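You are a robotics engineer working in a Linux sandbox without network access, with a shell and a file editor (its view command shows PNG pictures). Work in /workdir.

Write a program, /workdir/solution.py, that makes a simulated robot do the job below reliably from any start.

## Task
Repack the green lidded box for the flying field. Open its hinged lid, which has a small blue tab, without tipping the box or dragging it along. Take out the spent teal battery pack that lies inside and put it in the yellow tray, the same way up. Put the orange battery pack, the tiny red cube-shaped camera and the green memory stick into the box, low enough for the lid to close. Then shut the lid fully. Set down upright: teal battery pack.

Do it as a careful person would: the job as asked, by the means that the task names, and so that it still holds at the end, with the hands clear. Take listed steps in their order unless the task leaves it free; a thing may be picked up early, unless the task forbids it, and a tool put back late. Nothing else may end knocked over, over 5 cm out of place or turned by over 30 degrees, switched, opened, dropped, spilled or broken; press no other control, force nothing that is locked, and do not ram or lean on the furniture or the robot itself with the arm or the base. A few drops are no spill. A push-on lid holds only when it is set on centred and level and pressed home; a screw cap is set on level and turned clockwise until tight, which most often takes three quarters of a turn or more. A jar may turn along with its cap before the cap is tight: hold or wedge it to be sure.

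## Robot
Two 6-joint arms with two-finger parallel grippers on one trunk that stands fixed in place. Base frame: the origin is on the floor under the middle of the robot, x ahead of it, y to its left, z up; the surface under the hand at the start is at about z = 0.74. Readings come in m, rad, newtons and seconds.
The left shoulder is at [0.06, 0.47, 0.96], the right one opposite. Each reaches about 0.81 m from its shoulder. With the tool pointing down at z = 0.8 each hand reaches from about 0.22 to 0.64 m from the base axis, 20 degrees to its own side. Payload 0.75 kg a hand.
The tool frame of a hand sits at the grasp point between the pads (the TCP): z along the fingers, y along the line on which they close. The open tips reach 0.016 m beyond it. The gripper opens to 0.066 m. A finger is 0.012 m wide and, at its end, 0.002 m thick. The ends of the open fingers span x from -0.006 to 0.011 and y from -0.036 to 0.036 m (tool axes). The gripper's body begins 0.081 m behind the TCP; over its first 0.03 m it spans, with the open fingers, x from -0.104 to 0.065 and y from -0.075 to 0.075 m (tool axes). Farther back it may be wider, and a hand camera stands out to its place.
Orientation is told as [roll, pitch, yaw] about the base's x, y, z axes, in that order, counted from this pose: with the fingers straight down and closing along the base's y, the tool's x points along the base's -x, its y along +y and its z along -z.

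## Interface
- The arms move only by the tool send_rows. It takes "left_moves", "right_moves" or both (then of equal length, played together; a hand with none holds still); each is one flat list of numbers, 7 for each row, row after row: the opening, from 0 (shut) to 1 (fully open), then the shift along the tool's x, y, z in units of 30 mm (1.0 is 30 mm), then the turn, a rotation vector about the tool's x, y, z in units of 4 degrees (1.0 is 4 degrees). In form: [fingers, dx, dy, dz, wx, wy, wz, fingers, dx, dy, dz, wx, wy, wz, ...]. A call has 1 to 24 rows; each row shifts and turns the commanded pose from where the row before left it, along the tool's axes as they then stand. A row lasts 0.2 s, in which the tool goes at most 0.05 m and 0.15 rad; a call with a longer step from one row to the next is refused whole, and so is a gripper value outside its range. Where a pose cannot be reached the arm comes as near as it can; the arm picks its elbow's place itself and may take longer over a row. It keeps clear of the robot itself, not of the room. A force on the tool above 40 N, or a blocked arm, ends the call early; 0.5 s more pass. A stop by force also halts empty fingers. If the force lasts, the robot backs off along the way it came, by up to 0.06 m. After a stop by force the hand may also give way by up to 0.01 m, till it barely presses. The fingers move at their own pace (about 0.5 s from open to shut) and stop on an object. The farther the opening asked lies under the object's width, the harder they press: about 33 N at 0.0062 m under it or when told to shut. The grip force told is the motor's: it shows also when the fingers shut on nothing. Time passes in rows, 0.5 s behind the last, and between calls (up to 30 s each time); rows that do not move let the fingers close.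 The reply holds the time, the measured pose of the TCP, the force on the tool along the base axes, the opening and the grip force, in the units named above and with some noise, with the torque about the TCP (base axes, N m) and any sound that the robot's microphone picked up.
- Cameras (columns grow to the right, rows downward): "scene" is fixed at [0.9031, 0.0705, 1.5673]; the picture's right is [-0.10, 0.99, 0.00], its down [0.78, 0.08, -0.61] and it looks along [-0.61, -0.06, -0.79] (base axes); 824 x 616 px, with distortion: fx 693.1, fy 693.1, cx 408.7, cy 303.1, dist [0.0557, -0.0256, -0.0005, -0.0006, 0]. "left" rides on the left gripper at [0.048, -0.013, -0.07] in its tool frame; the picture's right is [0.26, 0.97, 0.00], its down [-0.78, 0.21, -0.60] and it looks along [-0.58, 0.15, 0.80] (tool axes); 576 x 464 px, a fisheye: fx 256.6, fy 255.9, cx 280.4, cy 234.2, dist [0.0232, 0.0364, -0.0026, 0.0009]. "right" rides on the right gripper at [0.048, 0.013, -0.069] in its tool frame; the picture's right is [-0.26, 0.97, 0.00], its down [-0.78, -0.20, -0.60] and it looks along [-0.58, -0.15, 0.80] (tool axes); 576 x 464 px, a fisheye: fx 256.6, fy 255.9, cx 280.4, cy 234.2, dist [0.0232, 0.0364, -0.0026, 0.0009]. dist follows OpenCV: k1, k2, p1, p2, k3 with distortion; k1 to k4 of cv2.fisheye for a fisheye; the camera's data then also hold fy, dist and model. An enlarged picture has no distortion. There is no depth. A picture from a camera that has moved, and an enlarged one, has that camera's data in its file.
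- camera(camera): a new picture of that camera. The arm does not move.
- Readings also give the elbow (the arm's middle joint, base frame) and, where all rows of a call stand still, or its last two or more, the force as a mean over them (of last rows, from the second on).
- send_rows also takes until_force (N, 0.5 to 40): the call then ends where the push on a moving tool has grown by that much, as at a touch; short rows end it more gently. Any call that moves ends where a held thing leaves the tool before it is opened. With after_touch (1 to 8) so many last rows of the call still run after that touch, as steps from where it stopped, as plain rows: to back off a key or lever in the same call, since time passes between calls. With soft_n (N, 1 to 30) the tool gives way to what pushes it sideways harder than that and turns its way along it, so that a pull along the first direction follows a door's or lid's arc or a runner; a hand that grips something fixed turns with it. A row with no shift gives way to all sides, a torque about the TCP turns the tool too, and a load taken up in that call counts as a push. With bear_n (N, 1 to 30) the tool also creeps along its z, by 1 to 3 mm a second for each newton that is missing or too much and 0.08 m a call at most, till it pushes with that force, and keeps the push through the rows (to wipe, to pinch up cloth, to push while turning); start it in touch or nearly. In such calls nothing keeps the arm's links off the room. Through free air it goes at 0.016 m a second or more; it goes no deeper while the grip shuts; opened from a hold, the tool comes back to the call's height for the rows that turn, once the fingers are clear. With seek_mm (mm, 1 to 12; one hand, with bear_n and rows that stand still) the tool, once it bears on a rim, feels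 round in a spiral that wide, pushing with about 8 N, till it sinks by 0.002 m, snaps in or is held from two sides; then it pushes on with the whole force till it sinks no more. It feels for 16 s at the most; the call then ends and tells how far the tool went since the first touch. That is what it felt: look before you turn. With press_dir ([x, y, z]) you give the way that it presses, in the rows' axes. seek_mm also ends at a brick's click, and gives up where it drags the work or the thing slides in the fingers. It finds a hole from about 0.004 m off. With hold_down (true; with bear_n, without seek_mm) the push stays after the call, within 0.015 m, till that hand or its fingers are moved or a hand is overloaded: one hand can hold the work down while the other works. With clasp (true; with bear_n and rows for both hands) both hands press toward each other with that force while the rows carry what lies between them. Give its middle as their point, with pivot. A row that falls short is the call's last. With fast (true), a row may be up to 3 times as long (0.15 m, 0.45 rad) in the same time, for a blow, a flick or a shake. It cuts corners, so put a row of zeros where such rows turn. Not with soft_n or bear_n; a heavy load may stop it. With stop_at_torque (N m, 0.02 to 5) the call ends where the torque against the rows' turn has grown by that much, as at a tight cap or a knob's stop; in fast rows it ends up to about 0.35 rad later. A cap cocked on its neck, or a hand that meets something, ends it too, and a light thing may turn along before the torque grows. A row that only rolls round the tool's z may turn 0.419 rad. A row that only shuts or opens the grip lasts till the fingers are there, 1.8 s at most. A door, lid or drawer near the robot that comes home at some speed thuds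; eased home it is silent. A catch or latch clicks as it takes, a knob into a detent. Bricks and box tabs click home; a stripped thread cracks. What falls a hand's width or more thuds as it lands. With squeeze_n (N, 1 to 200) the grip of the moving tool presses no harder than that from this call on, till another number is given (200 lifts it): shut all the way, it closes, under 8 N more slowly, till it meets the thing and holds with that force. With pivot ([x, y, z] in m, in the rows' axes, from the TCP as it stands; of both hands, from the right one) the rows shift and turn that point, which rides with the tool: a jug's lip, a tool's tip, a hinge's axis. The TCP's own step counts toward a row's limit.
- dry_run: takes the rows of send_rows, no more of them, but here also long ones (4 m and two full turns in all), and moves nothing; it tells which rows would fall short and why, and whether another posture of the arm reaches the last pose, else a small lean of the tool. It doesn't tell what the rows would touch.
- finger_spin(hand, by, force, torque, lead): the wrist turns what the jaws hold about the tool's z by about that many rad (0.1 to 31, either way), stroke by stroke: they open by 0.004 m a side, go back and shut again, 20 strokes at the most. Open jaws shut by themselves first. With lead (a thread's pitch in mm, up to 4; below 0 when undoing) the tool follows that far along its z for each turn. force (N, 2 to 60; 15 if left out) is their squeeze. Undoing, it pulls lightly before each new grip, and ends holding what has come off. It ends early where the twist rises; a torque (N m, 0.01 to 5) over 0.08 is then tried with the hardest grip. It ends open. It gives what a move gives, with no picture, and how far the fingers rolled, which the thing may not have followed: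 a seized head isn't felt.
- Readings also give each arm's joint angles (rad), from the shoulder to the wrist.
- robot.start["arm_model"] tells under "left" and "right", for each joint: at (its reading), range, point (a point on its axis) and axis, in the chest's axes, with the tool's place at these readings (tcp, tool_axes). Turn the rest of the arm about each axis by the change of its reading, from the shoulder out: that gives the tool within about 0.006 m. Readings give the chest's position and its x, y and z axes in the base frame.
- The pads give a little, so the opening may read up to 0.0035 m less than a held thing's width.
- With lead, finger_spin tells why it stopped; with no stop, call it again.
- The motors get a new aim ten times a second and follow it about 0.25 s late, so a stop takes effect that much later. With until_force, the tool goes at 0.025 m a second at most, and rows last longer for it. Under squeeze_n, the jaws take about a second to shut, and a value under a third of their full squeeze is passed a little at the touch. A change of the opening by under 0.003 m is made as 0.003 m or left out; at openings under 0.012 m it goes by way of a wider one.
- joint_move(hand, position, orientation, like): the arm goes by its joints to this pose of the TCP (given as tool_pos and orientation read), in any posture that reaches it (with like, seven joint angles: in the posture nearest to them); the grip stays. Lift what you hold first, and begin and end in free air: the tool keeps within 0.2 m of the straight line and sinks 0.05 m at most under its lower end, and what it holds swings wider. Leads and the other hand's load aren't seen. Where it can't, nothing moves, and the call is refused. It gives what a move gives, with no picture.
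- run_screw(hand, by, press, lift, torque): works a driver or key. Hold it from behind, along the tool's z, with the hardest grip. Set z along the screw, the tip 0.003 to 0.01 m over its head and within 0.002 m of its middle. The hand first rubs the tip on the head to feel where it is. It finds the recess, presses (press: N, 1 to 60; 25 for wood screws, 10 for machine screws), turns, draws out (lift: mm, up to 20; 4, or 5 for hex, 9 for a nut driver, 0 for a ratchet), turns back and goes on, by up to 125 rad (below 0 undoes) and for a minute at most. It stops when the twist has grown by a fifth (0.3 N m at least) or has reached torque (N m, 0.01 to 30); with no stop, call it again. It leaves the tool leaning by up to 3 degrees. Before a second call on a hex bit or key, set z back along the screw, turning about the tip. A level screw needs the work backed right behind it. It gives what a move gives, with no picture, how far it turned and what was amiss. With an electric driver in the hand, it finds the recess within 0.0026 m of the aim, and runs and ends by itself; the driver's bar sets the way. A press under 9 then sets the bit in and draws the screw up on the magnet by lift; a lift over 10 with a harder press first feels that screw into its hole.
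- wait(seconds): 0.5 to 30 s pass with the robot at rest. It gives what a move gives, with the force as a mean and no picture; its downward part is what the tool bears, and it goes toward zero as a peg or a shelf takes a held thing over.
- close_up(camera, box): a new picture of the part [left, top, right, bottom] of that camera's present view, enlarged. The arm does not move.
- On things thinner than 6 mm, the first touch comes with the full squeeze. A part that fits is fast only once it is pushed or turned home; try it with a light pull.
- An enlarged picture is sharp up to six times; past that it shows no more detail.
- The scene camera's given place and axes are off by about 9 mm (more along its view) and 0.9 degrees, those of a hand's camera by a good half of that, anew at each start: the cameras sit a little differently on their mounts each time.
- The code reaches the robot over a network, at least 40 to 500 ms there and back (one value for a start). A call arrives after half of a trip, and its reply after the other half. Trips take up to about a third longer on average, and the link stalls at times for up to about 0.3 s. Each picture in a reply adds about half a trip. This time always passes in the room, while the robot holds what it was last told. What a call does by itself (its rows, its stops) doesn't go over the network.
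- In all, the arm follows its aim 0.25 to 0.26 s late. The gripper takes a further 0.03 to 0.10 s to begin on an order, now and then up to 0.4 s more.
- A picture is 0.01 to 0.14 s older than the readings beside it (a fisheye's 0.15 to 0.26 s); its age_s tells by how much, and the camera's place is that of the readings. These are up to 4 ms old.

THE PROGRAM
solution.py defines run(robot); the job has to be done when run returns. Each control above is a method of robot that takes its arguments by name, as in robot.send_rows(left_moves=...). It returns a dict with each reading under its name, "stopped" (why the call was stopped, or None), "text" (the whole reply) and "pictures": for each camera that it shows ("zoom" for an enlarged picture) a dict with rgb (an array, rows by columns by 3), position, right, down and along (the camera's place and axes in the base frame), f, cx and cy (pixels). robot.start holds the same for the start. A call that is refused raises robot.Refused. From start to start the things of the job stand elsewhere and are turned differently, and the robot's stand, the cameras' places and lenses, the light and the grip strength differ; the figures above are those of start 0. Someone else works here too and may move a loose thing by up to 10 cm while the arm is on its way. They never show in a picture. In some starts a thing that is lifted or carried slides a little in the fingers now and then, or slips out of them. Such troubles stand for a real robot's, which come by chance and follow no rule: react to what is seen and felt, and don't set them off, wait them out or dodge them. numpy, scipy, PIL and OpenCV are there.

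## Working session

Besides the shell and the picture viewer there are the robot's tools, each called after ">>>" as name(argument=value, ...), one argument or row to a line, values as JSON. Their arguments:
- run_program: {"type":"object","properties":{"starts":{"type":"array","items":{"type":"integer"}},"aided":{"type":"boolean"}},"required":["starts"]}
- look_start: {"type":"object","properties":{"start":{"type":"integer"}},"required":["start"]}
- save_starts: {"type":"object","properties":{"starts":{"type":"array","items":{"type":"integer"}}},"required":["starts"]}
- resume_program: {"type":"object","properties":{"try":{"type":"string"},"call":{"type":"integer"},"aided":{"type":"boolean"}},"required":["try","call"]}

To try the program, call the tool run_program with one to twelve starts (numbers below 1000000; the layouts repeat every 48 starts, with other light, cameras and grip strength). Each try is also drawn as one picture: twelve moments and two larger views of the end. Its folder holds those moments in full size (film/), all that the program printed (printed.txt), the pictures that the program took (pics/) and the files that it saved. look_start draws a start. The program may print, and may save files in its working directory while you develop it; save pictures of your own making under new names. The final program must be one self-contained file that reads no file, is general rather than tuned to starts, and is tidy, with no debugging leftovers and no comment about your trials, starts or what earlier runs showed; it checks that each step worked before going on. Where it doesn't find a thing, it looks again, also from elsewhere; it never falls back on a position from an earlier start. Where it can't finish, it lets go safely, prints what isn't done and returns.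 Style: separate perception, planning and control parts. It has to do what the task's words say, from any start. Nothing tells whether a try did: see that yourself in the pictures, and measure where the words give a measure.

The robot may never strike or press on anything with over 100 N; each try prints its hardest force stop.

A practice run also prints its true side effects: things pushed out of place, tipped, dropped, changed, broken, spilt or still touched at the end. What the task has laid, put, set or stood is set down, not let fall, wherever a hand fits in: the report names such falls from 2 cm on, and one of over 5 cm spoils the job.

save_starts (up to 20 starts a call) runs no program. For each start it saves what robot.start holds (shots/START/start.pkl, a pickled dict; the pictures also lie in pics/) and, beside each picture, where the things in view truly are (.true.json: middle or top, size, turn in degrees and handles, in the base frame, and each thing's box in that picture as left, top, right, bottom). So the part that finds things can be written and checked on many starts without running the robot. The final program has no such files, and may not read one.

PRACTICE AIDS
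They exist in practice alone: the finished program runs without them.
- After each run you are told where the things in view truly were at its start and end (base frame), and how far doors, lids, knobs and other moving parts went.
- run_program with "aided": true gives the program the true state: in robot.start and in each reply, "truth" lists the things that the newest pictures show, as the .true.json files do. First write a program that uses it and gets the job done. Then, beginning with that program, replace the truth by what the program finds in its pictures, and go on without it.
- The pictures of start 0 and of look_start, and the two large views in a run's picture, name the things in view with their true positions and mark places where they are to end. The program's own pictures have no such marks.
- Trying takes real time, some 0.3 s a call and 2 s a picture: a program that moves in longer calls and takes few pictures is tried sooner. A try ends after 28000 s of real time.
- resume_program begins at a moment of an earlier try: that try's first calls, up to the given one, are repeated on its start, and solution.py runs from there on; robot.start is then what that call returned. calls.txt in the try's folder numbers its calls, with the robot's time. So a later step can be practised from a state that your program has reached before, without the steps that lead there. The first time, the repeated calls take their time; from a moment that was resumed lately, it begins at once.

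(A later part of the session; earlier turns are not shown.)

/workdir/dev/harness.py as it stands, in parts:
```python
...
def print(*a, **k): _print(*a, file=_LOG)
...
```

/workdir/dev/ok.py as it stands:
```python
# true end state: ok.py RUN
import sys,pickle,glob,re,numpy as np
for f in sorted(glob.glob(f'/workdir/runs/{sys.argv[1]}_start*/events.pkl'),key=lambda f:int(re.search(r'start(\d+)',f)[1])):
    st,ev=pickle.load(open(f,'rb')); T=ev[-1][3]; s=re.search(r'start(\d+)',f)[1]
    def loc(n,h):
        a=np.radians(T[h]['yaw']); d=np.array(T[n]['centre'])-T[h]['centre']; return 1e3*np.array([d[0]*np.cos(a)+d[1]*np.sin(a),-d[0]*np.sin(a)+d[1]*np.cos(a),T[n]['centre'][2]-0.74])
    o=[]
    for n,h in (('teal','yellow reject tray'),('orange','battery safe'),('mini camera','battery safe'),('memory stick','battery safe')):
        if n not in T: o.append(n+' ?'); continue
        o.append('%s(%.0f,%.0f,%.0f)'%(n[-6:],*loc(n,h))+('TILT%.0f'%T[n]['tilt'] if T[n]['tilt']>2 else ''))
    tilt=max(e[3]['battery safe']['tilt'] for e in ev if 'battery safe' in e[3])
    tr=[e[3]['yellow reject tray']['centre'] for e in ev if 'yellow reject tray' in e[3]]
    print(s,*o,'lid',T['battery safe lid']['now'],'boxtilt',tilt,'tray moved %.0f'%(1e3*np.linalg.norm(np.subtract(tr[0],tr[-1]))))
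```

>>> run_program(
  starts=[108,112,113,114,115,116,117,118,119,120,121,122],
  aided=true,
)

```text
start 108: the program ran to its end; ended at 523 s after 276 calls; force stops 0; side effects: none; picture: runs/047_start108/film.png
truly, at the start (base frame, m): battery safe lid middle [0.51, -0.02, 0.813], turned to -0.0 degrees (shut 0.0, open 115.0); yellow reject tray middle [0.31, -0.193, 0.75], turned 111.0 degrees; battery pack middle [0.299, -0.052, 0.759], turned 145.0 degrees; battery safe middle [0.51, -0.019, 0.775], turned 0.0 degrees; mini camera middle [0.416, 0.1, 0.749], turned 16.0 degrees; memory stick middle [0.328, 0.112, 0.744], turned -123.0 degrees; capacitor middle [0.329, 0.282, 0.751], turned 45.0 degrees; paper cup middle [0.451, 0.345, 0.786], turned 133.0 degrees
truly, at the end (base frame, m): battery safe lid middle [0.505, -0.013, 0.813], turned to -0.0 degrees (shut 0.0, open 115.0); battery pack middle [0.309, -0.191, 0.766], turned -73.0 degrees; yellow reject tray middle [0.31, -0.193, 0.75], turned 111.0 degrees; battery pack middle [0.549, 0.006, 0.763], turned -149.0 degrees; battery safe middle [0.505, -0.012, 0.775], turned 2.0 degrees; mini camera middle [0.473, 0.018, 0.753], turned -28.0 degrees; memory stick middle [0.457, -0.031, 0.748], turned -179.0 degrees; paper cup middle [0.451, 0.345, 0.786], turned 133.0 degrees; capacitor middle [0.387, 0.403, 0.751], turned 96.0 degrees; capacitor middle [0.329, 0.282, 0.751], turned 45.0 degrees; half-built quadcopter middle [0.613, 0.434, 0.758], turned 63.0 degrees
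truly, parts that move: battery safe lid turns from 0 (shut) to 115 (open) degrees: -0 at the start, -0 to 104.9 on the way, -0 at the end

start 112: the program ran to its end; ended at 487 s after 235 calls; force stops 0; side effects: none; picture: runs/047_start112/film.png
truly, at the start (base frame, m): battery safe lid middle [0.577, -0.051, 0.813], turned to -0.0 degrees (shut 0.0, open 115.0); yellow reject tray middle [0.522, -0.268, 0.75], turned -141.0 degrees; battery pack middle [0.36, -0.212, 0.759], turned 22.0 degrees; battery safe middle [0.577, -0.05, 0.775], turned 0.0 degrees; mini camera middle [0.341, 0.061, 0.749], turned -53.0 degrees; memory stick middle [0.299, -0.094, 0.744], turned 172.0 degrees; capacitor middle [0.279, 0.282, 0.751], turned 45.0 degrees; paper cup middle [0.401, 0.345, 0.786], turned 133.0 degrees
truly, at the end (base frame, m): battery safe lid middle [0.578, -0.047, 0.813], turned to -0.0 degrees (shut 0.0, open 115.0); battery pack middle [0.524, -0.27, 0.766], turned 53.0 degrees; yellow reject tray middle [0.524, -0.268, 0.75], turned -141.0 degrees; battery pack middle [0.593, -0.028, 0.763], turned -143.0 degrees; battery safe middle [0.578, -0.046, 0.775], turned 5.0 degrees; memory stick middle [0.515, -0.009, 0.748], turned 78.0 degrees; paper cup middle [0.401, 0.345, 0.786], turned 133.0 degrees; capacitor middle [0.279, 0.282, 0.751], turned 45.0 degrees; half-built quadcopter middle [0.563, 0.434, 0.758], turned 63.0 degrees; speed controller middle [0.444, 0.568, 0.743], turned 31.0 degrees; power lead middle [0.339, 0.612, 0.744], turned -82.0 degrees
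truly, parts that move: battery safe lid turns from 0 (shut) to 115 (open) degrees: -0 at the start, -0 to 104.8 on the way, -0 at the end

start 113: the program ran to its end; ended at 461 s after 224 calls; force stops 0; side effects: none; picture: runs/047_start113/film.png
truly, at the start (base frame, m): battery safe lid middle [0.606, -0.051, 0.813], turned to -0.0 degrees (shut 0.0, open 115.0); yellow reject tray middle [0.325, -0.197, 0.75], turned -101.0 degrees; battery pack middle [0.482, -0.185, 0.759], turned -74.0 degrees; battery safe middle [0.606, -0.05, 0.775], turned 0.0 degrees; mini camera middle [0.326, -0.02, 0.749], turned -72.0 degrees; memory stick middle [0.41, 0.048, 0.744], turned -144.0 degrees; capacitor middle [0.279, 0.282, 0.751], turned 45.0 degrees
truly, at the end (base frame, m): battery safe lid middle [0.603, -0.043, 0.813], turned to -0.0 degrees (shut 0.0, open 115.0); battery pack middle [0.324, -0.192, 0.766], turned -103.0 degrees; yellow reject tray middle [0.325, -0.197, 0.75], turned -101.0 degrees; battery safe middle [0.603, -0.042, 0.775], turned 3.0 degrees; memory stick middle [0.613, -0.026, 0.786], turned -147.0 degrees; paper cup middle [0.401, 0.345, 0.786], turned 133.0 degrees; capacitor middle [0.279, 0.282, 0.751], turned 45.0 degrees
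truly, parts that move: battery safe lid turns from 0 (shut) to 115 (open) degrees: -0 at the start, -0 to 105.8 on the way, -0 at the end

start 114: the program ran to its end; ended at 554 s after 279 calls; force stops 1, the hardest at 44 N; side effects: none; picture: runs/047_start114/film.png
truly, at the start (base frame, m): battery safe lid middle [0.51, 0.093, 0.813], turned to -0.0 degrees (shut 0.0, open 115.0); yellow reject tray middle [0.458, -0.152, 0.75], turned -17.0 degrees; battery pack middle [0.293, -0.02, 0.759], turned -113.0 degrees; battery safe middle [0.51, 0.094, 0.775], turned 0.0 degrees; mini camera middle [0.4, 0.297, 0.749], turned 89.0 degrees; memory stick middle [0.387, 0.218, 0.744], turned 82.0 degrees; capacitor middle [0.329, 0.332, 0.751], turned 45.0 degrees; paper cup middle [0.451, 0.395, 0.786], turned 133.0 degrees
truly, at the end (base frame, m): battery safe lid middle [0.506, 0.103, 0.813], turned to -0.0 degrees (shut 0.0, open 115.0); battery pack middle [0.456, -0.152, 0.766], turned -16.0 degrees; yellow reject tray middle [0.458, -0.152, 0.75], turned -17.0 degrees; battery pack middle [0.555, 0.088, 0.763], turned -176.0 degrees; battery safe middle [0.506, 0.104, 0.775], turned 2.0 degrees; mini camera middle [0.462, 0.139, 0.753], turned 122.0 degrees; memory stick middle [0.476, 0.085, 0.748], turned -177.0 degrees; paper cup middle [0.451, 0.395, 0.786], turned 133.0 degrees; capacitor middle [0.387, 0.453, 0.751], turned 96.0 degrees; capacitor middle [0.329, 0.332, 0.751], turned 45.0 degrees; half-built quadcopter middle [0.613, 0.484, 0.758], turned 63.0 degrees; power lead middle [0.39, 0.662, 0.744], turned -82.0 degrees
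truly, parts that move: battery safe lid turns from 0 (shut) to 115 (open) degrees: -0 at the start, -0 to 104.3 on the way, -0 at the end

start 115: the program ran to its end; ended at 425 s after 230 calls; force stops 0; side effects: none; picture: runs/047_start115/film.png
truly, at the start (base frame, m): battery safe lid middle [0.503, -0.051, 0.813], turned to -0.0 degrees (shut 0.0, open 115.0); yellow reject tray middle [0.356, -0.295, 0.75], turned 176.0 degrees; battery pack middle [0.268, -0.179, 0.759], turned 2.0 degrees; battery safe middle [0.503, -0.05, 0.775], turned 0.0 degrees; mini camera middle [0.286, 0.06, 0.749], turned 10.0 degrees; memory stick middle [0.351, 0.022, 0.744], turned 96.0 degrees; capacitor middle [0.279, 0.282, 0.751], turned 45.0 degrees; paper cup middle [0.401, 0.345, 0.786], turned 133.0 degrees
truly, at the end (base frame, m): battery safe lid middle [0.498, -0.043, 0.813], turned to -0.0 degrees (shut 0.0, open 115.0); battery pack middle [0.361, -0.288, 0.766], turned -11.0 degrees; yellow reject tray middle [0.358, -0.294, 0.75], turned 176.0 degrees; battery pack middle [0.561, -0.024, 0.763], turned -148.0 degrees; battery safe middle [0.498, -0.043, 0.775], turned 2.0 degrees; mini camera middle [0.492, -0.012, 0.753], turned -44.0 degrees; memory stick middle [0.456, -0.057, 0.748], turned 93.0 degrees; paper cup middle [0.401, 0.345, 0.786], turned 133.0 degrees; half-built quadcopter middle [0.563, 0.434, 0.758], turned 63.0 degrees
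truly, parts that move: battery safe lid turns from 0 (shut) to 115 (open) degrees: -0 at the start, -0 to 106.2 on the way, -0 at the end

start 116: the program ran to its end; ended at 521 s after 250 calls; force stops 0; side effects: none; picture: runs/047_start116/film.png
truly, at the start (base frame, m): battery safe lid middle [0.486, -0.101, 0.813], turned to -0.0 degrees (shut 0.0, open 115.0); yellow reject tray middle [0.426, -0.307, 0.75], turned -57.0 degrees; battery pack middle [0.276, -0.13, 0.759], turned 99.0 degrees; battery safe middle [0.486, -0.1, 0.775], turned 0.0 degrees; mini camera middle [0.31, 0.021, 0.749], turned -13.0 degrees; memory stick middle [0.389, 0.032, 0.744], turned 90.0 degrees; capacitor middle [0.229, 0.232, 0.751], turned 45.0 degrees; paper cup middle [0.351, 0.295, 0.786], turned 133.0 degrees
truly, at the end (base frame, m): battery safe lid middle [0.483, -0.095, 0.813], turned to -0.0 degrees (shut 0.0, open 115.0); battery pack middle [0.43, -0.307, 0.766], turned -57.0 degrees; yellow reject tray middle [0.428, -0.307, 0.75], turned -57.0 degrees; battery pack middle [0.542, -0.072, 0.763], turned 33.0 degrees; battery safe middle [0.483, -0.095, 0.775], turned 4.0 degrees; mini camera middle [0.481, -0.128, 0.753], turned -96.0 degrees; memory stick middle [0.428, -0.12, 0.748], turned -71.0 degrees; paper cup middle [0.351, 0.295, 0.786], turned 133.0 degrees; speed controller middle [0.394, 0.518, 0.743], turned 31.0 degrees; half-built quadcopter middle [0.513, 0.384, 0.758], turned 63.0 degrees; power lead middle [0.289, 0.562, 0.744], turned -82.0 degrees; capacitor middle [0.229, 0.232, 0.751], turned 45.0 degrees
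truly, parts that move: battery safe lid turns from 0 (shut) to 115 (open) degrees: -0 at the start, -0 to 106 on the way, -0 at the end

start 117: the program ran to its end; ended at 512 s after 256 calls; force stops 0; side effects: none; picture: runs/047_start117/film.png
truly, at the start (base frame, m): battery safe lid middle [0.519, -0.051, 0.813], turned to -0.0 degrees (shut 0.0, open 115.0); yellow reject tray middle [0.297, -0.287, 0.75], turned -89.0 degrees; battery pack middle [0.325, -0.124, 0.759], turned 39.0 degrees; battery safe middle [0.519, -0.05, 0.775], turned 0.0 degrees; mini camera middle [0.331, 0.183, 0.749], turned 110.0 degrees; memory stick middle [0.356, 0.017, 0.744], turned 22.0 degrees; capacitor middle [0.279, 0.282, 0.751], turned 45.0 degrees; paper cup middle [0.401, 0.345, 0.786], turned 133.0 degrees
truly, at the end (base frame, m): battery safe lid middle [0.515, -0.043, 0.813], turned to -0.0 degrees (shut 0.0, open 115.0); battery pack middle [0.298, -0.282, 0.766], turned -97.0 degrees; yellow reject tray middle [0.297, -0.287, 0.75], turned -89.0 degrees; battery safe middle [0.515, -0.042, 0.775], turned 1.0 degrees; mini camera middle [0.504, -0.059, 0.753], turned 92.0 degrees; memory stick middle [0.503, -0.005, 0.748], turned 47.0 degrees; paper cup middle [0.401, 0.345, 0.786], turned 133.0 degrees; capacitor middle [0.279, 0.282, 0.751], turned 45.0 degrees; half-built quadcopter middle [0.563, 0.434, 0.758], turned 63.0 degrees
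truly, parts that move: battery safe lid turns from 0 (shut) to 115 (open) degrees: -0 at the start, -0 to 105.3 on the way, -0 at the end

start 118: the program ran to its end; ended at 514 s after 227 calls; force stops 0; side effects: none; picture: runs/047_start118/film.png
truly, at the start (base frame, m): battery safe lid middle [0.51, 0.018, 0.813], turned to -0.0 degrees (shut 0.0, open 115.0); yellow reject tray middle [0.343, -0.25, 0.75], turned -79.0 degrees; battery pack middle [0.288, -0.003, 0.759], turned -129.0 degrees; battery safe middle [0.51, 0.019, 0.775], turned 0.0 degrees; mini camera middle [0.315, 0.279, 0.749], turned -180.0 degrees; memory stick middle [0.36, 0.106, 0.744], turned -79.0 degrees; capacitor middle [0.329, 0.232, 0.751], turned 45.0 degrees; paper cup middle [0.451, 0.295, 0.786], turned 133.0 degrees; capacitor middle [0.387, 0.353, 0.751], turned 96.0 degrees
truly, at the end (base frame, m): battery safe lid middle [0.505, 0.025, 0.813], turned to -0.0 degrees (shut 0.0, open 115.0); battery pack middle [0.343, -0.249, 0.766], turned -81.0 degrees; yellow reject tray middle [0.344, -0.25, 0.75], turned -79.0 degrees; battery pack middle [0.514, 0.007, 0.763], turned -21.0 degrees; battery safe middle [0.504, 0.026, 0.775], turned 4.0 degrees; mini camera middle [0.445, 0.02, 0.753], turned 94.0 degrees; memory stick middle [0.517, 0.008, 0.786], turned -6.0 degrees; paper cup middle [0.451, 0.295, 0.786], turned 133.0 degrees; capacitor middle [0.387, 0.353, 0.751], turned 96.0 degrees; capacitor middle [0.329, 0.232, 0.751], turned 45.0 degrees; power lead middle [0.39, 0.562, 0.744], turned -82.0 degrees; speed controller middle [0.494, 0.518, 0.743], turned 31.0 degrees; half-built quadcopter middle [0.613, 0.384, 0.758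], turned 63.0 degrees
truly, parts that move: battery safe lid turns from 0 (shut) to 115 (open) degrees: -0 at the start, -0 to 105.9 on the way, -0 at the end

start 119: the program ran to its end; ended at 576 s after 271 calls; force stops 1, the hardest at 40 N; side effects: none; picture: runs/047_start119/film.png
truly, at the start (base frame, m): battery safe lid middle [0.567, -0.001, 0.813], turned to -0.0 degrees (shut 0.0, open 115.0); yellow reject tray middle [0.492, -0.225, 0.75], turned -118.0 degrees; battery pack middle [0.278, -0.151, 0.759], turned 122.0 degrees; battery safe middle [0.567, 0.0, 0.775], turned 0.0 degrees; mini camera middle [0.365, 0.267, 0.749], turned 106.0 degrees; memory stick middle [0.312, 0.035, 0.744], turned -43.0 degrees; capacitor middle [0.279, 0.332, 0.751], turned 45.0 degrees; paper cup middle [0.401, 0.395, 0.786], turned 133.0 degrees
truly, at the end (base frame, m): battery safe lid middle [0.563, 0.005, 0.813], turned to -0.0 degrees (shut 0.0, open 115.0); battery pack middle [0.495, -0.224, 0.766], turned 63.0 degrees; yellow reject tray middle [0.494, -0.223, 0.75], turned -117.0 degrees; battery safe middle [0.563, 0.006, 0.775], turned 4.0 degrees; mini camera middle [0.531, -0.014, 0.753], turned 63.0 degrees; paper cup middle [0.401, 0.395, 0.786], turned 133.0 degrees; capacitor middle [0.337, 0.453, 0.751], turned 96.0 degrees; capacitor middle [0.279, 0.332, 0.751], turned 45.0 degrees; half-built quadcopter middle [0.563, 0.484, 0.758], turned 63.0 degrees
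truly, parts that move: battery safe lid turns from 0 (shut) to 115 (open) degrees: -0 at the start, -0 to 102.8 on the way, -0 at the end

start 120: the program ran to its end; ended at 655 s after 369 calls; force stops 0; side effects: none; picture: runs/047_start120/film.png
truly, at the start (base frame, m): battery safe lid middle [0.581, -0.101, 0.813], turned to -0.0 degrees (shut 0.0, open 115.0); yellow reject tray middle [0.355, -0.307, 0.75], turned -87.0 degrees; battery pack middle [0.405, -0.176, 0.759], turned 55.0 degrees; battery safe middle [0.581, -0.1, 0.775], turned 0.0 degrees; mini camera middle [0.32, 0.155, 0.749], turned 174.0 degrees; memory stick middle [0.517, 0.009, 0.744], turned 6.0 degrees; capacitor middle [0.229, 0.232, 0.751], turned 45.0 degrees; paper cup middle [0.351, 0.295, 0.786], turned 133.0 degrees; capacitor middle [0.287, 0.353, 0.751], turned 96.0 degrees
truly, at the end (base frame, m): battery safe lid middle [0.561, -0.092, 0.813], turned to -0.0 degrees (shut 0.0, open 115.0); battery pack middle [0.355, -0.303, 0.766], turned -110.0 degrees; yellow reject tray middle [0.356, -0.307, 0.75], turned -87.0 degrees; battery safe middle [0.561, -0.091, 0.775], turned 8.0 degrees; mini camera middle [0.491, -0.118, 0.753], turned 102.0 degrees; memory stick middle [0.527, -0.069, 0.748], turned -112.0 degrees; paper cup middle [0.351, 0.295, 0.786], turned 133.0 degrees; capacitor middle [0.287, 0.353, 0.751], turned 96.0 degrees; speed controller middle [0.394, 0.518, 0.743], turned 31.0 degrees; half-built quadcopter middle [0.513, 0.384, 0.758], turned 63.0 degrees; power lead middle [0.29, 0.562, 0.744], turned -82.0 degrees; capacitor middle [0.229, 0.232, 0.751], turned 45.0 degrees; power lead middle [0.534, 0.6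, 0.744], turned -26.0 degrees
truly, parts that move: battery safe lid turns from 0 (shut) to 115 (open) degrees: -0 at the start, -0 to 106.3 on the way, -0 at the end

start 121: the program ran to its end; ended at 498 s after 243 calls; force stops 0; side effects: none; picture: runs/047_start121/film.png
truly, at the start (base frame, m): battery safe lid middle [0.596, -0.051, 0.813], turned to -0.0 degrees (shut 0.0, open 115.0); yellow reject tray middle [0.539, -0.274, 0.75], turned 159.0 degrees; battery pack middle [0.443, -0.15, 0.759], turned 93.0 degrees; battery safe middle [0.596, -0.05, 0.775], turned 0.0 degrees; mini camera middle [0.282, 0.137, 0.749], turned -161.0 degrees; memory stick middle [0.294, -0.07, 0.744], turned 20.0 degrees; capacitor middle [0.279, 0.282, 0.751], turned 45.0 degrees; paper cup middle [0.401, 0.345, 0.786], turned 133.0 degrees
truly, at the end (base frame, m): battery safe lid middle [0.591, -0.051, 0.813], turned to -0.0 degrees (shut 0.0, open 115.0); battery pack middle [0.54, -0.27, 0.766], turned -23.0 degrees; yellow reject tray middle [0.539, -0.274, 0.75], turned 159.0 degrees; battery pack middle [0.604, -0.026, 0.763], turned 34.0 degrees; battery safe middle [0.591, -0.05, 0.775], turned 5.0 degrees; memory stick middle [0.603, -0.026, 0.786], turned -146.0 degrees; paper cup middle [0.401, 0.345, 0.786], turned 133.0 degrees; capacitor middle [0.337, 0.403, 0.751], turned 96.0 degrees; capacitor middle [0.279, 0.282, 0.751], turned 45.0 degrees; half-built quadcopter middle [0.563, 0.434, 0.758], turned 63.0 degrees; speed controller middle [0.444, 0.568, 0.743], turned 31.0 degrees; power lead middle [0.339, 0.612, 0.744], turned -82.0 degrees
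truly, parts that move: battery safe lid turns from 0 (shut) to 115 (open) degrees: -0 at the start, -0 to 106.1 on the way, -0 at the end

start 122: the program ran to its end; ended at 568 s after 300 calls; force stops 0; side effects: none; picture: runs/047_start122/film.png
truly, at the start (base frame, m): battery safe lid middle [0.523, -0.051, 0.813], turned to -0.0 degrees (shut 0.0, open 115.0); yellow reject tray middle [0.421, -0.253, 0.75], turned 67.0 degrees; battery pack middle [0.272, -0.052, 0.759], turned -161.0 degrees; battery safe middle [0.523, -0.05, 0.775], turned 0.0 degrees; mini camera middle [0.24, 0.212, 0.749], turned -112.0 degrees; memory stick middle [0.452, 0.074, 0.744], turned 116.0 degrees; capacitor middle [0.279, 0.282, 0.751], turned 45.0 degrees; paper cup middle [0.401, 0.345, 0.786], turned 133.0 degrees
truly, at the end (base frame, m): battery safe lid middle [0.519, -0.046, 0.813], turned to -0.0 degrees (shut 0.0, open 115.0); battery pack middle [0.424, -0.249, 0.766], turned -118.0 degrees; yellow reject tray middle [0.421, -0.253, 0.75], turned 67.0 degrees; battery pack middle [0.576, -0.026, 0.763], turned 36.0 degrees; battery safe middle [0.519, -0.045, 0.775], turned 3.0 degrees; mini camera middle [0.517, -0.013, 0.753], turned -42.0 degrees; memory stick middle [0.461, -0.048, 0.748], turned 94.0 degrees; paper cup middle [0.401, 0.345, 0.786], turned 133.0 degrees; capacitor middle [0.279, 0.282, 0.751], turned 45.0 degrees; half-built quadcopter middle [0.563, 0.434, 0.758], turned 63.0 degrees
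truly, parts that move: battery safe lid turns from 0 (shut) to 115 (open) degrees: -0 at the start, -0 to 105.4 on the way, -0 at the end
```

```bash
cd /workdir && export OMP_NUM_THREADS=1 && python dev/fs.py 047 && python dev/ok.py 047; cat dev/lg.sh
```

```text
108 catch lid58:R2.1 lid105:R1.9 tea:R2.0/2.2 ora:R0.7/7.0 cam:L1.2/6.9S cam:R0.7/4.9 sti:R0.9/2.0 lid58:L0.6 lid0:L3.1 {267 click} OK calls 276 real 704 sim 522.7 box [-5.  6.  0.] y2 t0 lid -0.0
112 catch lid58:R5.1 lid105:R2.0 tea:R3.9/4.6 ora:R1.8/9.6 cam:R0.6/6.6 sti:R0.1/8.1 lid58:L1.2 lid0:R7.1 {225 click} OK calls 235 real 674 sim 487.1 box [1. 5. 0.] y5 t0 lid -0.0
113 catch lid58:R4.2 lid105:R2.8 tea:R5.7/6.0 ora:R1.0/11.2 cam:R0.7/9.1 sti:R1.9/12.9 lid58:L2.5 lid0:L13.7 {213 click} OK calls 224 real 644 sim 460.7 box [-3.  7.  0.] y3 t0 lid -0.0
114 catch lid58:R5.8 lid105:L4.6 tea:L0.5/2.3S tea:R0.0/0.1 ora:L0.6/2.6 <152 the orange pack is not where it was> ora:L2.3/4.0 cam:L0.6/2.1 sti:L6.5/8.1 {227 stopped in row 1 (left hand): the force on the tool passed i} lid58:L0.4 lid0:L1.1 {268 click} OK calls 279 real 738 sim 553.8 box [-4.  9.  0.] y2 t0 lid -0.0
115 catch lid58:R2.1 lid105:R1.5 tea:R1.3/1.4 ora:R1.0/5.4 cam:R0.6/3.8 sti:R10.8/11.4 lid58:L1.0 lid0:L2.8 {221 click} OK calls 230 real 597 sim 425.0 box [-5.  6.  0.] y2 t0 lid -0.0
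116 catch lid58:R3.0 lid105:R1.1 tea:R0.2/0.3 ora:R0.6/4.1 cam:R2.2/5.0 sti:L0.6/1.5S sti:R0.9/1.1 lid58:L1.2 lid0:R2.5 {243 click} OK calls 250 real 714 sim 520.9 box [-3.  4.  0.] y4 t0 lid -0.0
117 catch lid58:R2.0 lid105:R1.5 tea:R1.2/1.4 ora:R2.3/6.5 cam:L0.0/5.6S cam:R0.1/4.8 sti:R1.0/2.6 lid58:L1.0 lid0:L4.1 {247 click} OK calls 256 real 689 sim 511.5 box [-4.  7.  0.] y1 t0 lid -0.0
118 catch lid58:R2.3 lid105:R2.6 tea:R4.6/4.8 ora:L1.0/12.2 cam:L0.0/9.9 sti:L2.4/11.9 lid58:L0.6 lid0:L1.8 {216 click} OK calls 227 real 716 sim 514.0 box [-6.  7.  0.] y4 t0 lid -0.0
119 catch lid58:R6.2 lid105:R2.8 tea:R7.1/7.8 ora:R2.5/11.6 cam:L0.8/17.4 {173 thud, thud} <179 the camera is not where it was set down> cam:R0.2/9.9 sti:R1.1/13.7 {232 stopped in row 2 (right hand): the force on the tool passed } lid58:L0.8 lid0:L4.8 {260 click} OK calls 271 real 765 sim 576.2 box [-4.  6.  0.] y4 t0 lid -0.0
120 sti:L7.6/15.7S catch catch lid58:R3.0 lid105:R1.5 tea:R1.4/1.9 ora:R1.9/8.2 cam:R2.2/7.2 <247 the fingers missed the camera> cam:L51.0/57.7S cam:R1.2/6.2 sti:R0.3/2.5 lid58:L2.3 lid0:R3.6 {360 click} OK calls 369 real 916 sim 654.4 box [-20.   9.   0.] y8 t0 lid -0.0
121 catch lid58:R5.6 lid105:R2.8 tea:R4.9/5.0 ora:R1.2/9.9 cam:R7.2/13.2 <148 the camera does not lie as planned> cam:R1.3/10.6 <152 the camera is not where it was> cam:R2.1/10.6 sti:R4.5/15.3 lid58:L2.2 lid0:R9.6 {233 click} OK calls 243 real 715 sim 498.4 box [-5.  2.  0.] y5 t0 lid -0.0
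122 sti:L0.6/9.0S catch lid58:R2.3 lid105:R1.6 tea:R1.4/1.7 ora:R1.5/7.4 cam:L0.3/6.1S <180 the camera does not lie as planned> cam:L0.1/5.9S cam:R0.6/4.5 sti:R0.5/1.3 lid58:L0.8 lid0:R4.4 {291 click} OK calls 300 real 786 sim 567.7 box [-4.  5.  0.] y3 t0 lid -0.0
108 teal(2,0,26) orange(45,16,23) camera(-31,31,13)  stick(-49,-17,8) lid -0.0 boxtilt 1 tray moved 0
112 teal(1,2,26) orange(17,17,23) camera(-48,-20,13)  stick(-60,42,8) lid -0.0 boxtilt 1 tray moved 2
113 teal(-5,-2,26) orange(20,21,23) camera(-50,-18,13)  stick(11,15,46) lid -0.0 boxtilt 1 tray moved 0
114 teal(-2,-1,26) orange(48,-18,23) camera(-43,37,13)  stick(-31,-18,8) lid -0.0 boxtilt 1 tray moved 0
115 teal(-3,-6,26) orange(64,17,23) camera(-5,31,13)  stick(-42,-13,8) lid -0.0 boxtilt 2 tray moved 2
116 teal(1,2,26) orange(60,19,23) camera(-4,-33,13)  stick(-57,-21,8) lid -0.0 boxtilt 1 tray moved 2
117 teal(-5,1,26) orange(61,15,23) camera(-11,-17,13)  stick(-11,37,8) lid -0.0 boxtilt 1 tray moved 0
118 teal(-1,-1,26) orange(9,-20,23) camera(-59,-2,13)  stick(12,-19,46) lid -0.0 boxtilt 1 tray moved 1
119 teal(0,1,26) orange(30,15,23) camera(-33,-18,13)TILT90  stick(-45,30,8) lid -0.0 boxtilt 0 tray moved 3
120 teal(-4,-1,26) orange(43,14,23) camera(-73,-17,13)  stick(-31,27,8) lid -0.0 boxtilt 1 tray moved 1
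121 teal(0,-4,26) orange(15,23,23) camera(-43,-10,13)  stick(14,23,46) lid -0.0 boxtilt 1 tray moved 0
122 teal(5,-1,26) orange(58,16,23) camera(-0,32,13)  stick(-58,0,8) lid -0.0 boxtilt 1 tray moved 0
#!/bin/bash
# lg.sh RUN_startS from to
grep -v "catch\|below\|clamp\|Setback:" /workdir/runs/$1/log.txt | sed 's/| box.*//' | awk -F'[][]' -v a=$2 -v b=$3 '$2>=a && $2<=b' | cut -c1-${4:-130}
```

```bash
cd /workdir && dev/lg.sh 047_start114 212 232 170; echo; dev/lg.sh 047_start119 150 236 170
```

```text
[214] see left  box(-1,2,-1)lid104.3/104.3 ora(-2,2,-1) cam(-1,2,0)
[214] pick stick left [ 0. 30.  0. 24.  0.  0.] 6.5 8.1 False 
[221] see left  box(-2,1,-1)lid104.4/104.3 sti(-2,-3,0)
[225] see left  sti(-3,-3,-0)
[226] down [0.1 0.2 2.1] 
[227] !! stopped in row 1 (left hand): the force on the tool passed its limit at 44 N (the readings are from after the  [] [0. 0. 0.] [ 4. -2. -1.] box [-2.  4.  0.] y3 t
[227] shut 20.3 [0. 0. 0.] 
[228] placing [(np.float64(1.5), np.float64(0.744)), (np.float64(8.9), np.float64(0.782))] 

[150] see left  cam(7,-0,2)
[155] see left  cam(7,-0,1)
[156] down [ 0.2 -0.9  2.3] 
[157] shut 18.0 [ 0.4 -1.4  1.2] 
[158] placing [(np.float64(16.5), np.float64(0.744))] 
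[165] see left  box(6,-3,-0)lid103.2/102.8 tra(6,-1,-1) tea(6,-2,-0)
[165] placing [(np.float64(16.8), np.float64(0.744))] 
[171] touch [-124.6  -95.   396.3] 18.0 
[173] !!  ['heard: thud, thud'] [ 3. -1.  0.] [-5. 10. -2.] box [-2.  4.  0.] y5 t0 lid 102.8
[176] see left  box(6,-3,-0)lid103.2/102.8 tra(5,0,-1) ora(6,-3,-1) tea(6,-1,-0) sti(2,2,-1)
[179] see left  tra(5,-0,-1) tea(6,-2,-1)
[179] SETBACK the camera is not where it was set down  
[182] see scene  box(6,-2,-0)lid103.1/102.8 tra(6,-2,-1) ora(5,-2,-0) tea(4,-3,0) sti(2,3,-0) cam(10,-8,89)
[182] pick camera right [ 0 20  0  0  0  0] 0.2 9.9 False 
[186] see right  box(6,-2,-0)lid103.1/102.8 tra(6,-3,-0) cam(10,-8,89)
[191] see right  tra(6,-3,0) cam(10,-8,89)
[192] down [ 1.2 -0.4  1.1] 
[193] shut 18.0 [ 1.2 -0.8  0.6] 
[194] placing [(np.float64(9.6), np.float64(0.744))] 
[198] see right  box(6,-2,-0)lid103.1/102.8 ora(6,-2,-0)
[198] placing [(np.float64(9.6), np.float64(0.744))] 
[203] touch [-1.2  0.4  0.8] 18.0 
[204] touch [-0.7  1.3  3.5] 18.0 
[205] touch [0.6 2.5 6.5] 18.0 
[210] see right  box(6,-2,-0)lid103.1/102.8 tra(6,-2,0) ora(5,-2,-1) cam(16,0,-158)
[210] pick stick right [  0. -10.  -6.   0.   0.   0.] 1.1 13.7 False 
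[213] see right  sti(2,3,-0)
[219] see right  sti(2,4,-0)
[220] down [-1.3  0.7  0.3] 
[221] shut 16.0 [-1.3  1.8  0.2] 
[222] placing [(np.float64(12.6), np.float64(0.744))] 
[225] see right  box(6,-3,-0)lid103.1/102.8 ora(6,-3,-1) cam(15,-0,-154)
[225] placing [(np.float64(12.6), np.float64(0.744))] 
[229] touch [1.2 0.7 2.7] 16.0 
[230] touch [1.9 1.8 5.2] 16.0 
[232] !! stopped in row 2 (right hand): the force on the tool passed its limit at 40 N (the readings are from after the [] [ 9. 10. -0.] [ 0. -0.  1.] box [-2.  4.  0.] y
[235] see right  box(6,-2,-1)lid103.5/102.8 ora(6,-4,-1) sti(7,2,-3) cam(15,-2,26)
```

```bash
cd /workdir && grep -v "see\|Setback" runs/047_start120/log.txt | awk -F'[][]' '$2>=60 && $2<=165' | sed 's/"A".*roll//; s/ A \[[^]]*\]//' | cut -c1-190
```

```text
[74] catch 64.10000000000001 [-50.1 -84.   64.6] 53.7 [-53.2  84.8  60.1] roll -1 | F [ 7.  0. -2.] [ 5. -4. -4.] box [0. 0. 0.] y0 t0 lid -0.0
[74] clamp 6 0.0 | box [0. 0. 0.] y0 t0 lid -0.0
[75] catch 64.60000000000001 [-50.  -83.4  64.8] 53.9 [-55.3  84.1  59.5] roll -2 | F [ 3. -4. -2.] [-3.  7. -2.] box [0. 0. 0.] y0 t0 lid -0.0
[75] clamp 12 0.0 | box [0. 0. 0.] y0 t0 lid -0.0
[76] catch 64.8 [-49.6 -82.7  65.4] 54.7 [-57.7  84.2  57.6] roll -7 | F [ -6. -12.  -2.] [14.  0. -5.] box [0. 1. 0.] y0 t0 lid -0.0
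[77] below 4.7 | box [0. 1. 0.] y0 t0 lid -0.0
[78] catch 67.7 [-49.4 -82.6  67.8] 56.4 [-57.9  84.3  57.5] roll -5 | F [  9. -10.  -4.] [13.  2. -4.] box [0. 1. 0.] y0 t0 lid -0.0
[79] below 3.0 | box [0. 1. 0.] y0 t0 lid -0.0
[80] catch 69.2 [-49.2 -82.2  70.6] 58.8 [-57.9  84.3  57.5] roll -8 | F [  3. -10.  -2.] [13.  2. -6.] box [0. 1. 0.] y0 t0 lid -0.0
[81] below 0.7 | box [0. 1. 0.] y0 t0 lid 0.1
[82] catch 70.7 [-49.9 -81.8  71.2] 59.2 [-58.1  84.5  57.4] roll -6 | F [ -5. -12.  -2.] [11.  2. -5.] box [-1.  1.  0.] y0 t0 lid 0.1
[83] below -1.0 | box [-1.  1.  0.] y0 t0 lid 0.1
[84] catch 72.1 [-49.5 -81.6  72.6] 60.2 [-58.1  84.5  57.3] roll -5 | F [  5. -10.  -3.] [10.  4. -4.] box [-1.  1.  1.] y0 t1 lid 0.1
[85] below -0.3 | box [-1.  1.  1.] y0 t1 lid 0.1
[86] catch 69.3 [-49.5 -81.7  71.1] 59.0 [-58.3  84.6  57.3] roll -5 | F [  2. -10.  -3.] [10.  4. -4.] box [-1.  1.  0.] y0 t0 lid 0.1
[86] clamp 25.0 10.0 | box [-1.  1.  0.] y0 t0 lid 0.1
[87] catch 71.1 [-49.8 -81.8  70.6] 58.7 [-63.4  83.9  54.1] roll -4 | F [ 12. -22.   4.] [13. 16.  1.] box [-1.  1.  0.] y0 t0 lid 0.1
[88] catch 71.1 [-49.8 -81.6  70.7] 61.7 [-63.6  83.9  53.9] roll -3 | F [ -0. -22.   5.] [10. 14.  2.] box [-1.  1.  0.] y0 t0 lid 0.1
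[89] catch 71.1 [-50.1 -82.   70.8] 63.2 [-64.   83.9  53.7] roll 1 | F [ -7. -24.   6.] [10. 15.  2.] box [-1.  1.  0.] y0 t0 lid 0.1
[90] catch 71.1 [-49.8 -81.8  70.8] 64.9 [-64.2  83.7  53.6] roll -4 | F [  3. -23.   6.] [ 9. 16.  1.] box [-1.  1.  0.] y0 t0 lid 0.0
[91] catch 71.1 [-49.9 -81.8  70.5] 66.2 [-64.7  83.9  53.2] roll -4 | F [ -2. -24.   6.] [ 8. 17.  2.] box [-1.  1.  0.] y0 t0 lid 0.0
[92] catch 71.1 [-49.9 -81.8  70.5] 67.1 [-64.8  83.6  53.3] roll 9 | F [  3. -22.   4.] [ 7. 17.  2.] box [-2.  2.  0.] y1 t0 lid 0.1
[93] catch 71.0 [-49.7 -81.6  70.9] 68.8 [-65.1  83.5  53.2] roll 10 | F [  6. -21.   5.] [ 7. 18.  2.] box [-6.  4.  0.] y3 t0 lid 0.1
[94] catch 71.0 [-49.7 -81.8  70.8] 69.8 [-65.7  83.3  52.8] roll 18 | F [  9. -20.   2.] [ 6. 18. -0.] box [-7.  5.  0.] y4 t0 lid 0.4
[95] catch 71.0 [-49.7 -82.   70.8] 71.5 [-67.   83.2  52.1] roll 15 | F [  0. -22.   4.] [ 1. 22.  2.] box [-9.  6.  0.] y6 t0 lid 1.0
[95] clamp 10.0 4.0 | box [-9.  6.  0.] y6 t0 lid 1.0
[96] catch 70.8 [-49.6 -82.1  70.7] 71.4 [-67.9  83.4  51.7] roll -2 | F [  1. -10.   0.] [ 8.  5. -2.] box [-10.   6.   0.] y6 t0 lid 1.0
[96] clamp 0.0 0.0 | box [-10.   6.   0.] y6 t0 lid 1.0
[97] catch 70.7 [-49.4 -82.7  70.9] 71.4 [-68.   83.9  51.6] roll 4 | F [ 2. -0. -2.] [ 3. -3. -1.] box [-9.  6.  1.] y6 t1 lid 0.0
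[128] catch 64.0 [-54.8 -84.1  63.3] 51.5 [-52.   83.1  61.7] roll -2 | F [16.  2. -4.] [ 7. -5. -2.] box [-10.   6.   0.] y6 t0 lid -0.0
[128] clamp 6 0.0 | box [-10.   6.   0.] y6 t0 lid -0.0
[129] catch 63.3 [-54.7 -83.4  63.7] 52.0 [-52.4  83.4  61.3] roll -4 | F [12. -3. -3.] [-0.  3. -4.] box [-10.   6.   0.] y6 t0 lid -0.0
[129] clamp 12 0.0 | box [-10.   6.   0.] y6 t0 lid -0.0
[130] catch 63.70000000000001 [-54.4 -82.8  64.4] 52.6 [-53.8  83.7  60.7] roll -3 | F [  1. -10.  -2.] [-9. 15. -1.] box [-10.   7.   0.] y6 t0 lid -0.0
[131] below 6.0 | box [-10.   7.   0.] y6 t0 lid -0.0
[132] catch 66.69999999999999 [-54.1 -82.7  67.6] 55.5 [-53.7  83.8  60.8] roll -6 | F [ -2. -11.  -1.] [-6. 14.  0.] box [-10.   7.   0.] y6 t0 lid -0.0
[133] below 4.0 | box [-10.   7.   0.] y6 t0 lid -0.0
[134] catch 69.6 [-53.5 -82.6  69.7] 57.2 [-53.5  83.6  61.1] roll -6 | F [  9. -10.  -4.] [-5. 14. -0.] box [-10.   7.   0.] y6 t0 lid -0.0
[135] below 1.5 | box [-10.   7.   0.] y6 t0 lid -0.0
[136] catch 71.1 [-53.  -81.9  71.8] 59.1 [-53.3  83.9  61.2] roll -10 | F [11. -9. -3.] [-5. 14. -1.] box [-10.   7.   0.] y6 t0 lid 0.1
[137] below -1.0 | box [-10.   7.   0.] y6 t0 lid 0.1
[138] catch 72.6 [-54.3 -81.8  73.4] 60.3 [-53.1  83.9  61.3] roll -9 | F [  3. -10.  -2.] [-5. 14.  1.] box [-11.   6.   1.] y6 t1 lid 0.1
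[139] below -0.3 | box [-11.   6.   1.] y6 t1 lid 0.1
[140] catch 69.4 [-53.4 -81.9  71. ] 58.4 [-53.   84.   61.5] roll -10 | F [  3. -11.  -2.] [-4. 12.  1.] box [-10.   7.   0.] y6 t0 lid 0.1
[140] clamp 28.0 10.0 | box [-10.   7.   0.] y6 t0 lid 0.1
[141] catch 71.0 [-53.6 -81.8  70.9] 58.3 [-57.2  83.2  59.5] roll -9 | F [ 21. -22.   3.] [ 7. 16.  2.] box [-10.   7.   0.] y6 t0 lid 0.1
[142] catch 71.0 [-53.5 -82.2  70.7] 61.0 [-58.8  83.1  59.2] roll -7 | F [ 16. -22.   3.] [ 6. 16.  1.] box [-10.   7.   0.] y6 t0 lid 0.1
[143] catch 71.0 [-53.6 -82.2  70.7] 62.2 [-59.1  83.1  59.1] roll 1 | F [ -4. -27.   4.] [ 6. 16.  1.] box [-10.   7.   0.] y6 t0 lid 0.0
[144] catch 70.9 [-53.9 -82.3  70.5] 63.7 [-59.3  83.   59. ] roll -2 | F [ -3. -26.   6.] [ 5. 16.  2.] box [-10.   7.   0.] y6 t0 lid 0.0
[145] catch 70.9 [-53.9 -82.3  70.6] 65.5 [-59.8  83.2  58.6] roll -3 | F [  8. -25.   4.] [ 4. 16.  2.] box [-10.   7.   0.] y6 t0 lid 0.0
[146] catch 70.9 [-53.9 -82.3  70.7] 66.4 [-59.9  83.1  58.5] roll 9 | F [  6. -26.   3.] [ 4. 17.  2.] box [-10.   7.   0.] y6 t0 lid 0.1
[147] catch 70.9 [-53.8 -82.   70.7] 67.4 [-60.   83.1  58.4] roll 21 | F [ -4. -26.   5.] [ 4. 17.  2.] box [-11.   7.   0.] y7 t0 lid 0.4
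[148] catch 70.9 [-54.4 -82.4  70.5] 69.3 [-60.2  83.1  58.5] roll 10 | F [  5. -25.   4.] [ 3. 18.  2.] box [-14.   8.   0.] y9 t0 lid 1.1
[149] catch 70.9 [-54.3 -82.5  70.6] 72.1 [-60.7  82.8  58.4] roll -8 | F [  3. -26.   4.] [ 2. 19.  2.] box [-15.   9.   0.] y9 t0 lid 3.3
[149] clamp 11.200000000000001 4.0 | box [-15.   9.   0.] y9 t0 lid 3.3
[150] catch 70.6 [-54.4 -82.5  70.9] 72.4 [-62.6  83.2  57.4] roll -3 | F [ 1. -8. -1.] [ 9.  2. -1.] box [-15.   9.   0.] y9 t0 lid 2.6
[150] clamp 0.0 0.0 | box [-15.   9.   0.] y9 t0 lid 2.6
[151] catch 70.9 [-54.5 -82.   71.2] 72.8 [-64.3  84.1  55.6] roll -1 | F [-1.  1. -2.] [ 1. -2. -4.] box [-15.   9.   0.] y9 t0 lid 2.6
[155] stroke right 3.0 58 | box [-15.   9.   0.] y9 t0 lid 2.6
[161] led [ 0.5 -0.9  3. ] | box [-15.  13.   0.] y9 t0 lid 57.2
[165] stroke right 1.5 105 | box [-15.  13.   0.] y9 t0 lid 57.2
```

```bash
cd /workdir && awk '/^\[1(5[89]|6[0-9]|7[0-5])\]/{p=1} /^\[176\]/{p=0} p' runs/047_start119/texts.txt | grep -v "^right\|^chest\|^left_torque\|^left_grip\|^left_elbow\|^left_orient\|^left_width" | cut -c1-260 | paste -sd' ' | sed 's/\[1[567][0-9]\] /\n&/g' | cut -c1-420; sed -n 158,176p runs/047_start119/calls.txt
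```

```text
[158] send_rows t: 328.9 left_tool_pos: [0.3737, 0.2678, 0.813] left_wrist_force: [-1.8, -0.4, -8.9] left_joint angles: [0.539, 0.452, 0.0, 1.827, 0.073, 1.061, 0.97] left joints allow a turn about the tool's z of: [4.014, -2.094] 
[159] send_rows t: 334.7 left_tool_pos: [0.3116, 0.3157, 0.8927] left_wrist_force: [2.0, -0.1, -7.6] left_joint angles: [0.525, -0.012, 0.0, 2.18, 0.044, 1.021, 0.824] left joints allow a turn about the tool's z of: [3.84, -2.094] 
[160] send_rows t: 340.2 left_tool_pos: [0.3479, 0.298, 1.307] left_wrist_force: [1.5, -1.3, -5.0] left_joint angles: [0.6, -0.571, 0.0, 1.651, -0.134, 0.904, -0.227] left joints allow a turn about the tool's z of: [2.793, -3.142] 
[161] send_rows t: 342.9 left_tool_pos: [0.2448, 0.3688, 1.4652] left_wrist_force: [3.7, -1.6, -8.1] left_joint angles: [0.829, -0.791, 0.0, 1.447, -0.454, 0.89, -0.494] left hand out of reach, approached as far as the arm can: row 10 (row 10: the arm can't take that pose from this posture; short by 0.017 m and 0.052 rad) left joints allow a turn about the tool's z of: [2.793, -3.665] 
[162] send_rows t: 348.4 left_tool_pos: [0.3838, 0.0204, 1.3159] left_wrist_force: [-7.1, 13.6, -12.6] left_joint angles: [1.028, 0.178, 0.0, 0.88, -0.286, 0.935, -1.426] left joints allow a turn about the tool's z of: [1.571, -4.363] 
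[163] send_rows t: 350.9 left_tool_pos: [0.3798, -0.0943, 1.2214] left_wrist_force: [-6.9, 15.3, -8.0] left_joint angles: [1.121, 0.674, 0.0, 0.302, -0.236, 1.166, -1.785] left hand out of reach, approached as far as the arm can: row 9 (row 9: the arm is stretched; short by 0.018 m and 0.052 rad) left joints allow a turn about the tool's z of: [1.222, -4.712] 
[164] send_rows t: 351.8 left_tool_pos: [0.3798, -0.0943, 1.2215] left_wrist_force: [-6.4, 14.5, -6.7] left_mean force: [-6.27, 14.81, -7.68] left_joint angles: [1.121, 0.674, 0.0, 0.302, -0.236, 1.166, -1.785] left joints allow a turn about the tool's z of: [1.222, -4.712] 
[166] send_rows t: 353.3 left_tool_pos: [0.379, -0.0941, 1.2254] left_wrist_force: [-3.3, 5.6, -2.9] left_joint angles: [1.122, 0.703, 0.0, 0.23, -0.229, 1.201, -1.799] left joints allow a turn about the tool's z of: [0.0, 0.0] 
[167] send_rows t: 354.1 left_tool_pos: [0.3792, -0.1038, 1.2039] left_wrist_force: [-3.0, 6.9, -0.7] left_joint angles: [1.124, 0.738, 0.0, 0.227, -0.215, 1.203, -1.836] left joints allow a turn about the tool's z of: [0.0, 0.0] 
[168] send_rows t: 355.0 left_tool_pos: [0.389, -0.1067, 1.1601] left_wrist_force: [14.0, -30.4, 13.1] left_joint angles: [1.114, 0.651, 0.0, 0.527, -0.237, 1.047, -1.812] left joints allow a turn about the tool's z of: [1.222, -4.712] 
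[169] send_rows t: 355.9 left_tool_pos: [0.389, -0.1061, 1.1604] left_wrist_force: [14.3, -32.3, 13.7] left_mean force: [14.71, -31.91, 14.31] left_joint angles: [1.114, 0.644, 0.0, 0.539, -0.239, 1.042, -1.812] left joints allow a turn about the tool's z of: [1.222, -4.712] 
[170] send_rows t: 358.8 left_tool_pos: [0.3995, -0.1188, 1.1671] left_wrist_force: [-2.5, 6.3, -0.5] left_joint angles: [1.11, 0.803, 0.0, 0.241, -0.239, 1.131, -1.813] left hand out of reach, approached as far as the arm can: row 11 (row 11: the arm is stretched; short by 0.005 m and 0.0 rad) left joints allow a turn about the tool's z of: [1.222, -4.887] 
[171] send_rows t: 360.2 left_tool_pos: [0.4007, -0.1234, 1.1583] left_wrist_force: [-4.8, 12.2, -4.0] left_joint angles: [1.112, 0.803, 0.0, 0.272, -0.243, 1.101, -1.808] left hand out of reach, approached as far as the arm can: row 4 (row 4: the arm is stretched; short by 0.004 m and 0.0 rad) left joints allow a turn about the tool's z of: [1.222, -4.887] 
[172] send_rows t: 361.1 left_tool_pos: [0.4006, -0.1235, 1.1584] left_wrist_force: [-5.3, 11.5, -3.0] left_mean force: [-4.97, 12.02, -3.34] left_joint angles: [1.112, 0.805, 0.0, 0.272, -0.243, 1.103, -1.808] left joints allow a turn about the tool's z of: [1.222, -4.887] 
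[173] send_rows t: 362.6 left_tool_pos: [0.3996, -0.1243, 1.1592] left_wrist_force: [-4.7, 10.2, -2.4] left_mean force: [-5.0, 11.02, -3.09] left_joint angles: [1.112, 0.808, 0.0, 0.262, -0.234, 1.105, -1.815] left joints allow a turn about the tool's z of: [1.222, -4.887] heard: thud, thud 
[174] send_rows t: 368.1 left_tool_pos: [0.3793, -0.054, 1.2231] left_wrist_force: [11.1, -23.9, 12.3] left_joint angles: [1.091, 0.417, 0.0, 0.735, -0.244, 1.025, -1.801] left joints allow a turn about the tool's z of: [1.222, -4.712] 
[175] send_rows t: 369.0 left_tool_pos: [0.3792, -0.0537, 1.223] left_wrist_force: [10.9, -22.3, 10.8] left_mean force: [11.14, -23.58, 11.59] left_joint angles: [1.091, 0.417, 0.0, 0.735, -0.244, 1.026, -1.801] left joints allow a turn about the tool's z of: [1.222, -4.712] 
[177] send_rows t: 372.5 left_tool_pos: [0.2568, -0.0848, 1.2963] left_wrist_force: [8.8, -24.6, 19.3] left_joint angles: [1.262, 0.3, 0.0, 0.756, -0.117, 0.934, -1.772] left joints allow a turn about the tool's z of: [1.222, -4.712] 
[178] send_rows t: 373.3 left_tool_pos: [0.2566, -0.0848, 1.2964] left_wrist_force: [8.6, -24.2, 18.8] left_mean force: [8.15, -24.57, 18.46] left_joint angles: [1.262, 0.298, 0.0, 0.757, -0.117, 0.934, -1.772] left joints allow a turn about the tool's z of: [1.222, -4.712] [180] send_rows t: 379.4 left_tool_pos: [0.2377, 0.238, 1.217] left_wrist_force: [5.8, -7.5, 8.3] left_joint angles: [0.574, -0.576, 0.0, 1.778, 
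158 328.9 s send_rows
159 334.7 s send_rows
160 340.2 s send_rows
161 342.9 s send_rows
162 348.4 s send_rows
163 350.9 s send_rows
164 351.8 s send_rows
165 351.9 s camera
166 353.3 s send_rows
167 354.1 s send_rows
168 355.0 s send_rows
169 355.9 s send_rows
170 358.8 s send_rows
171 360.2 s send_rows
172 361.1 s send_rows
173 362.6 s send_rows
174 368.1 s send_rows
175 369.0 s send_rows
176 369.1 s camera
```

```bash
cd /workdir && grep -c "out of reach" runs/0{38,39,4}*/texts.txt | grep -v ":0"; grep -h "out of reach" runs/0{38,39,4}*/log.txt | cut -c1-200 | head; echo; grep -h "^left hand\|^right hand" runs/0*/texts.txt | sed 's/[0-9.]\+/N/g' | sort | uniq -c | sort -rn | head; grep -ho "passed its limit at [0-9]* N" runs/0{3[6-9],4}*/log.txt | sort | uniq -c; python - <<'EOF'
import glob,re
rows=[]
for f in sorted(glob.glob('/workdir/runs/0*/log.txt')):
    run=f.split('/')[-2]
    if int(run[:3])<38: continue
    L=[l for l in open(f)]
    i=0; n=0
    for i,l in enumerate(L):
        m=re.search(r'\] clamp (\S+) 4.0',l)
        if not m: continue
        n+=1
        seq=[]
        for k in range(i-1,0,-1):
            if '] clamp' in L[k]: break
            mm=re.search(r'catch \S+ \[([^]]*)\] (\S+) .*roll (-?\d+).*box \[([^]]*)\] y(-?\d+) t\d+ lid (\S+)',L[k])
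            if mm: seq.append((float(mm[2])-float(mm[1].split()[2]),int(mm[3]),float(mm[6]),int(mm[5])))
        end=re.search(r'lid (\S+)',L[i+3])[1]
        rows.append((run,n,end,seq[::-1][-4:]))
print(len(rows),'attempts; failed',sum(float(r[2])<1.5 for r in rows))
for r in rows:
    if float(r[2])<1.5 or r[3][-1][1]>8 or r[3][-1][2]<2.5: print(r[0],r[1],r[2],' '.join('(%.1f r%d L%.1f y%d)'%s for s in r[3]))
import numpy as np
print(np.percentile([r[3][-1][1] for r in rows if r[3][-1][2]>=2.5],[0,10,50,90,100]))
EOF
```

```text
runs/039_start9/texts.txt:1
runs/047_start119/texts.txt:4

      3 left hand out of reach, approached as far as the arm can: row N (row N: the arm is stretched; short by N m and N rad)
      1 left hand out of reach, approached as far as the arm can: row N (row N: the arm would meet the robot's body; short by N m and N rad)
      1 left hand out of reach, approached as far as the arm can: row N (row N: the arm can't take that pose from this posture; short by N m and N rad)
      1 passed its limit at 40 N
      1 passed its limit at 44 N
83 attempts; failed 1
047_start120 1 0.0 (-3.4 r9 L0.1 y1) (-2.1 r10 L0.1 y3) (-1.0 r18 L0.4 y4) (0.7 r15 L1.0 y6)
[-9. -5. -1.  4.  6.]
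```

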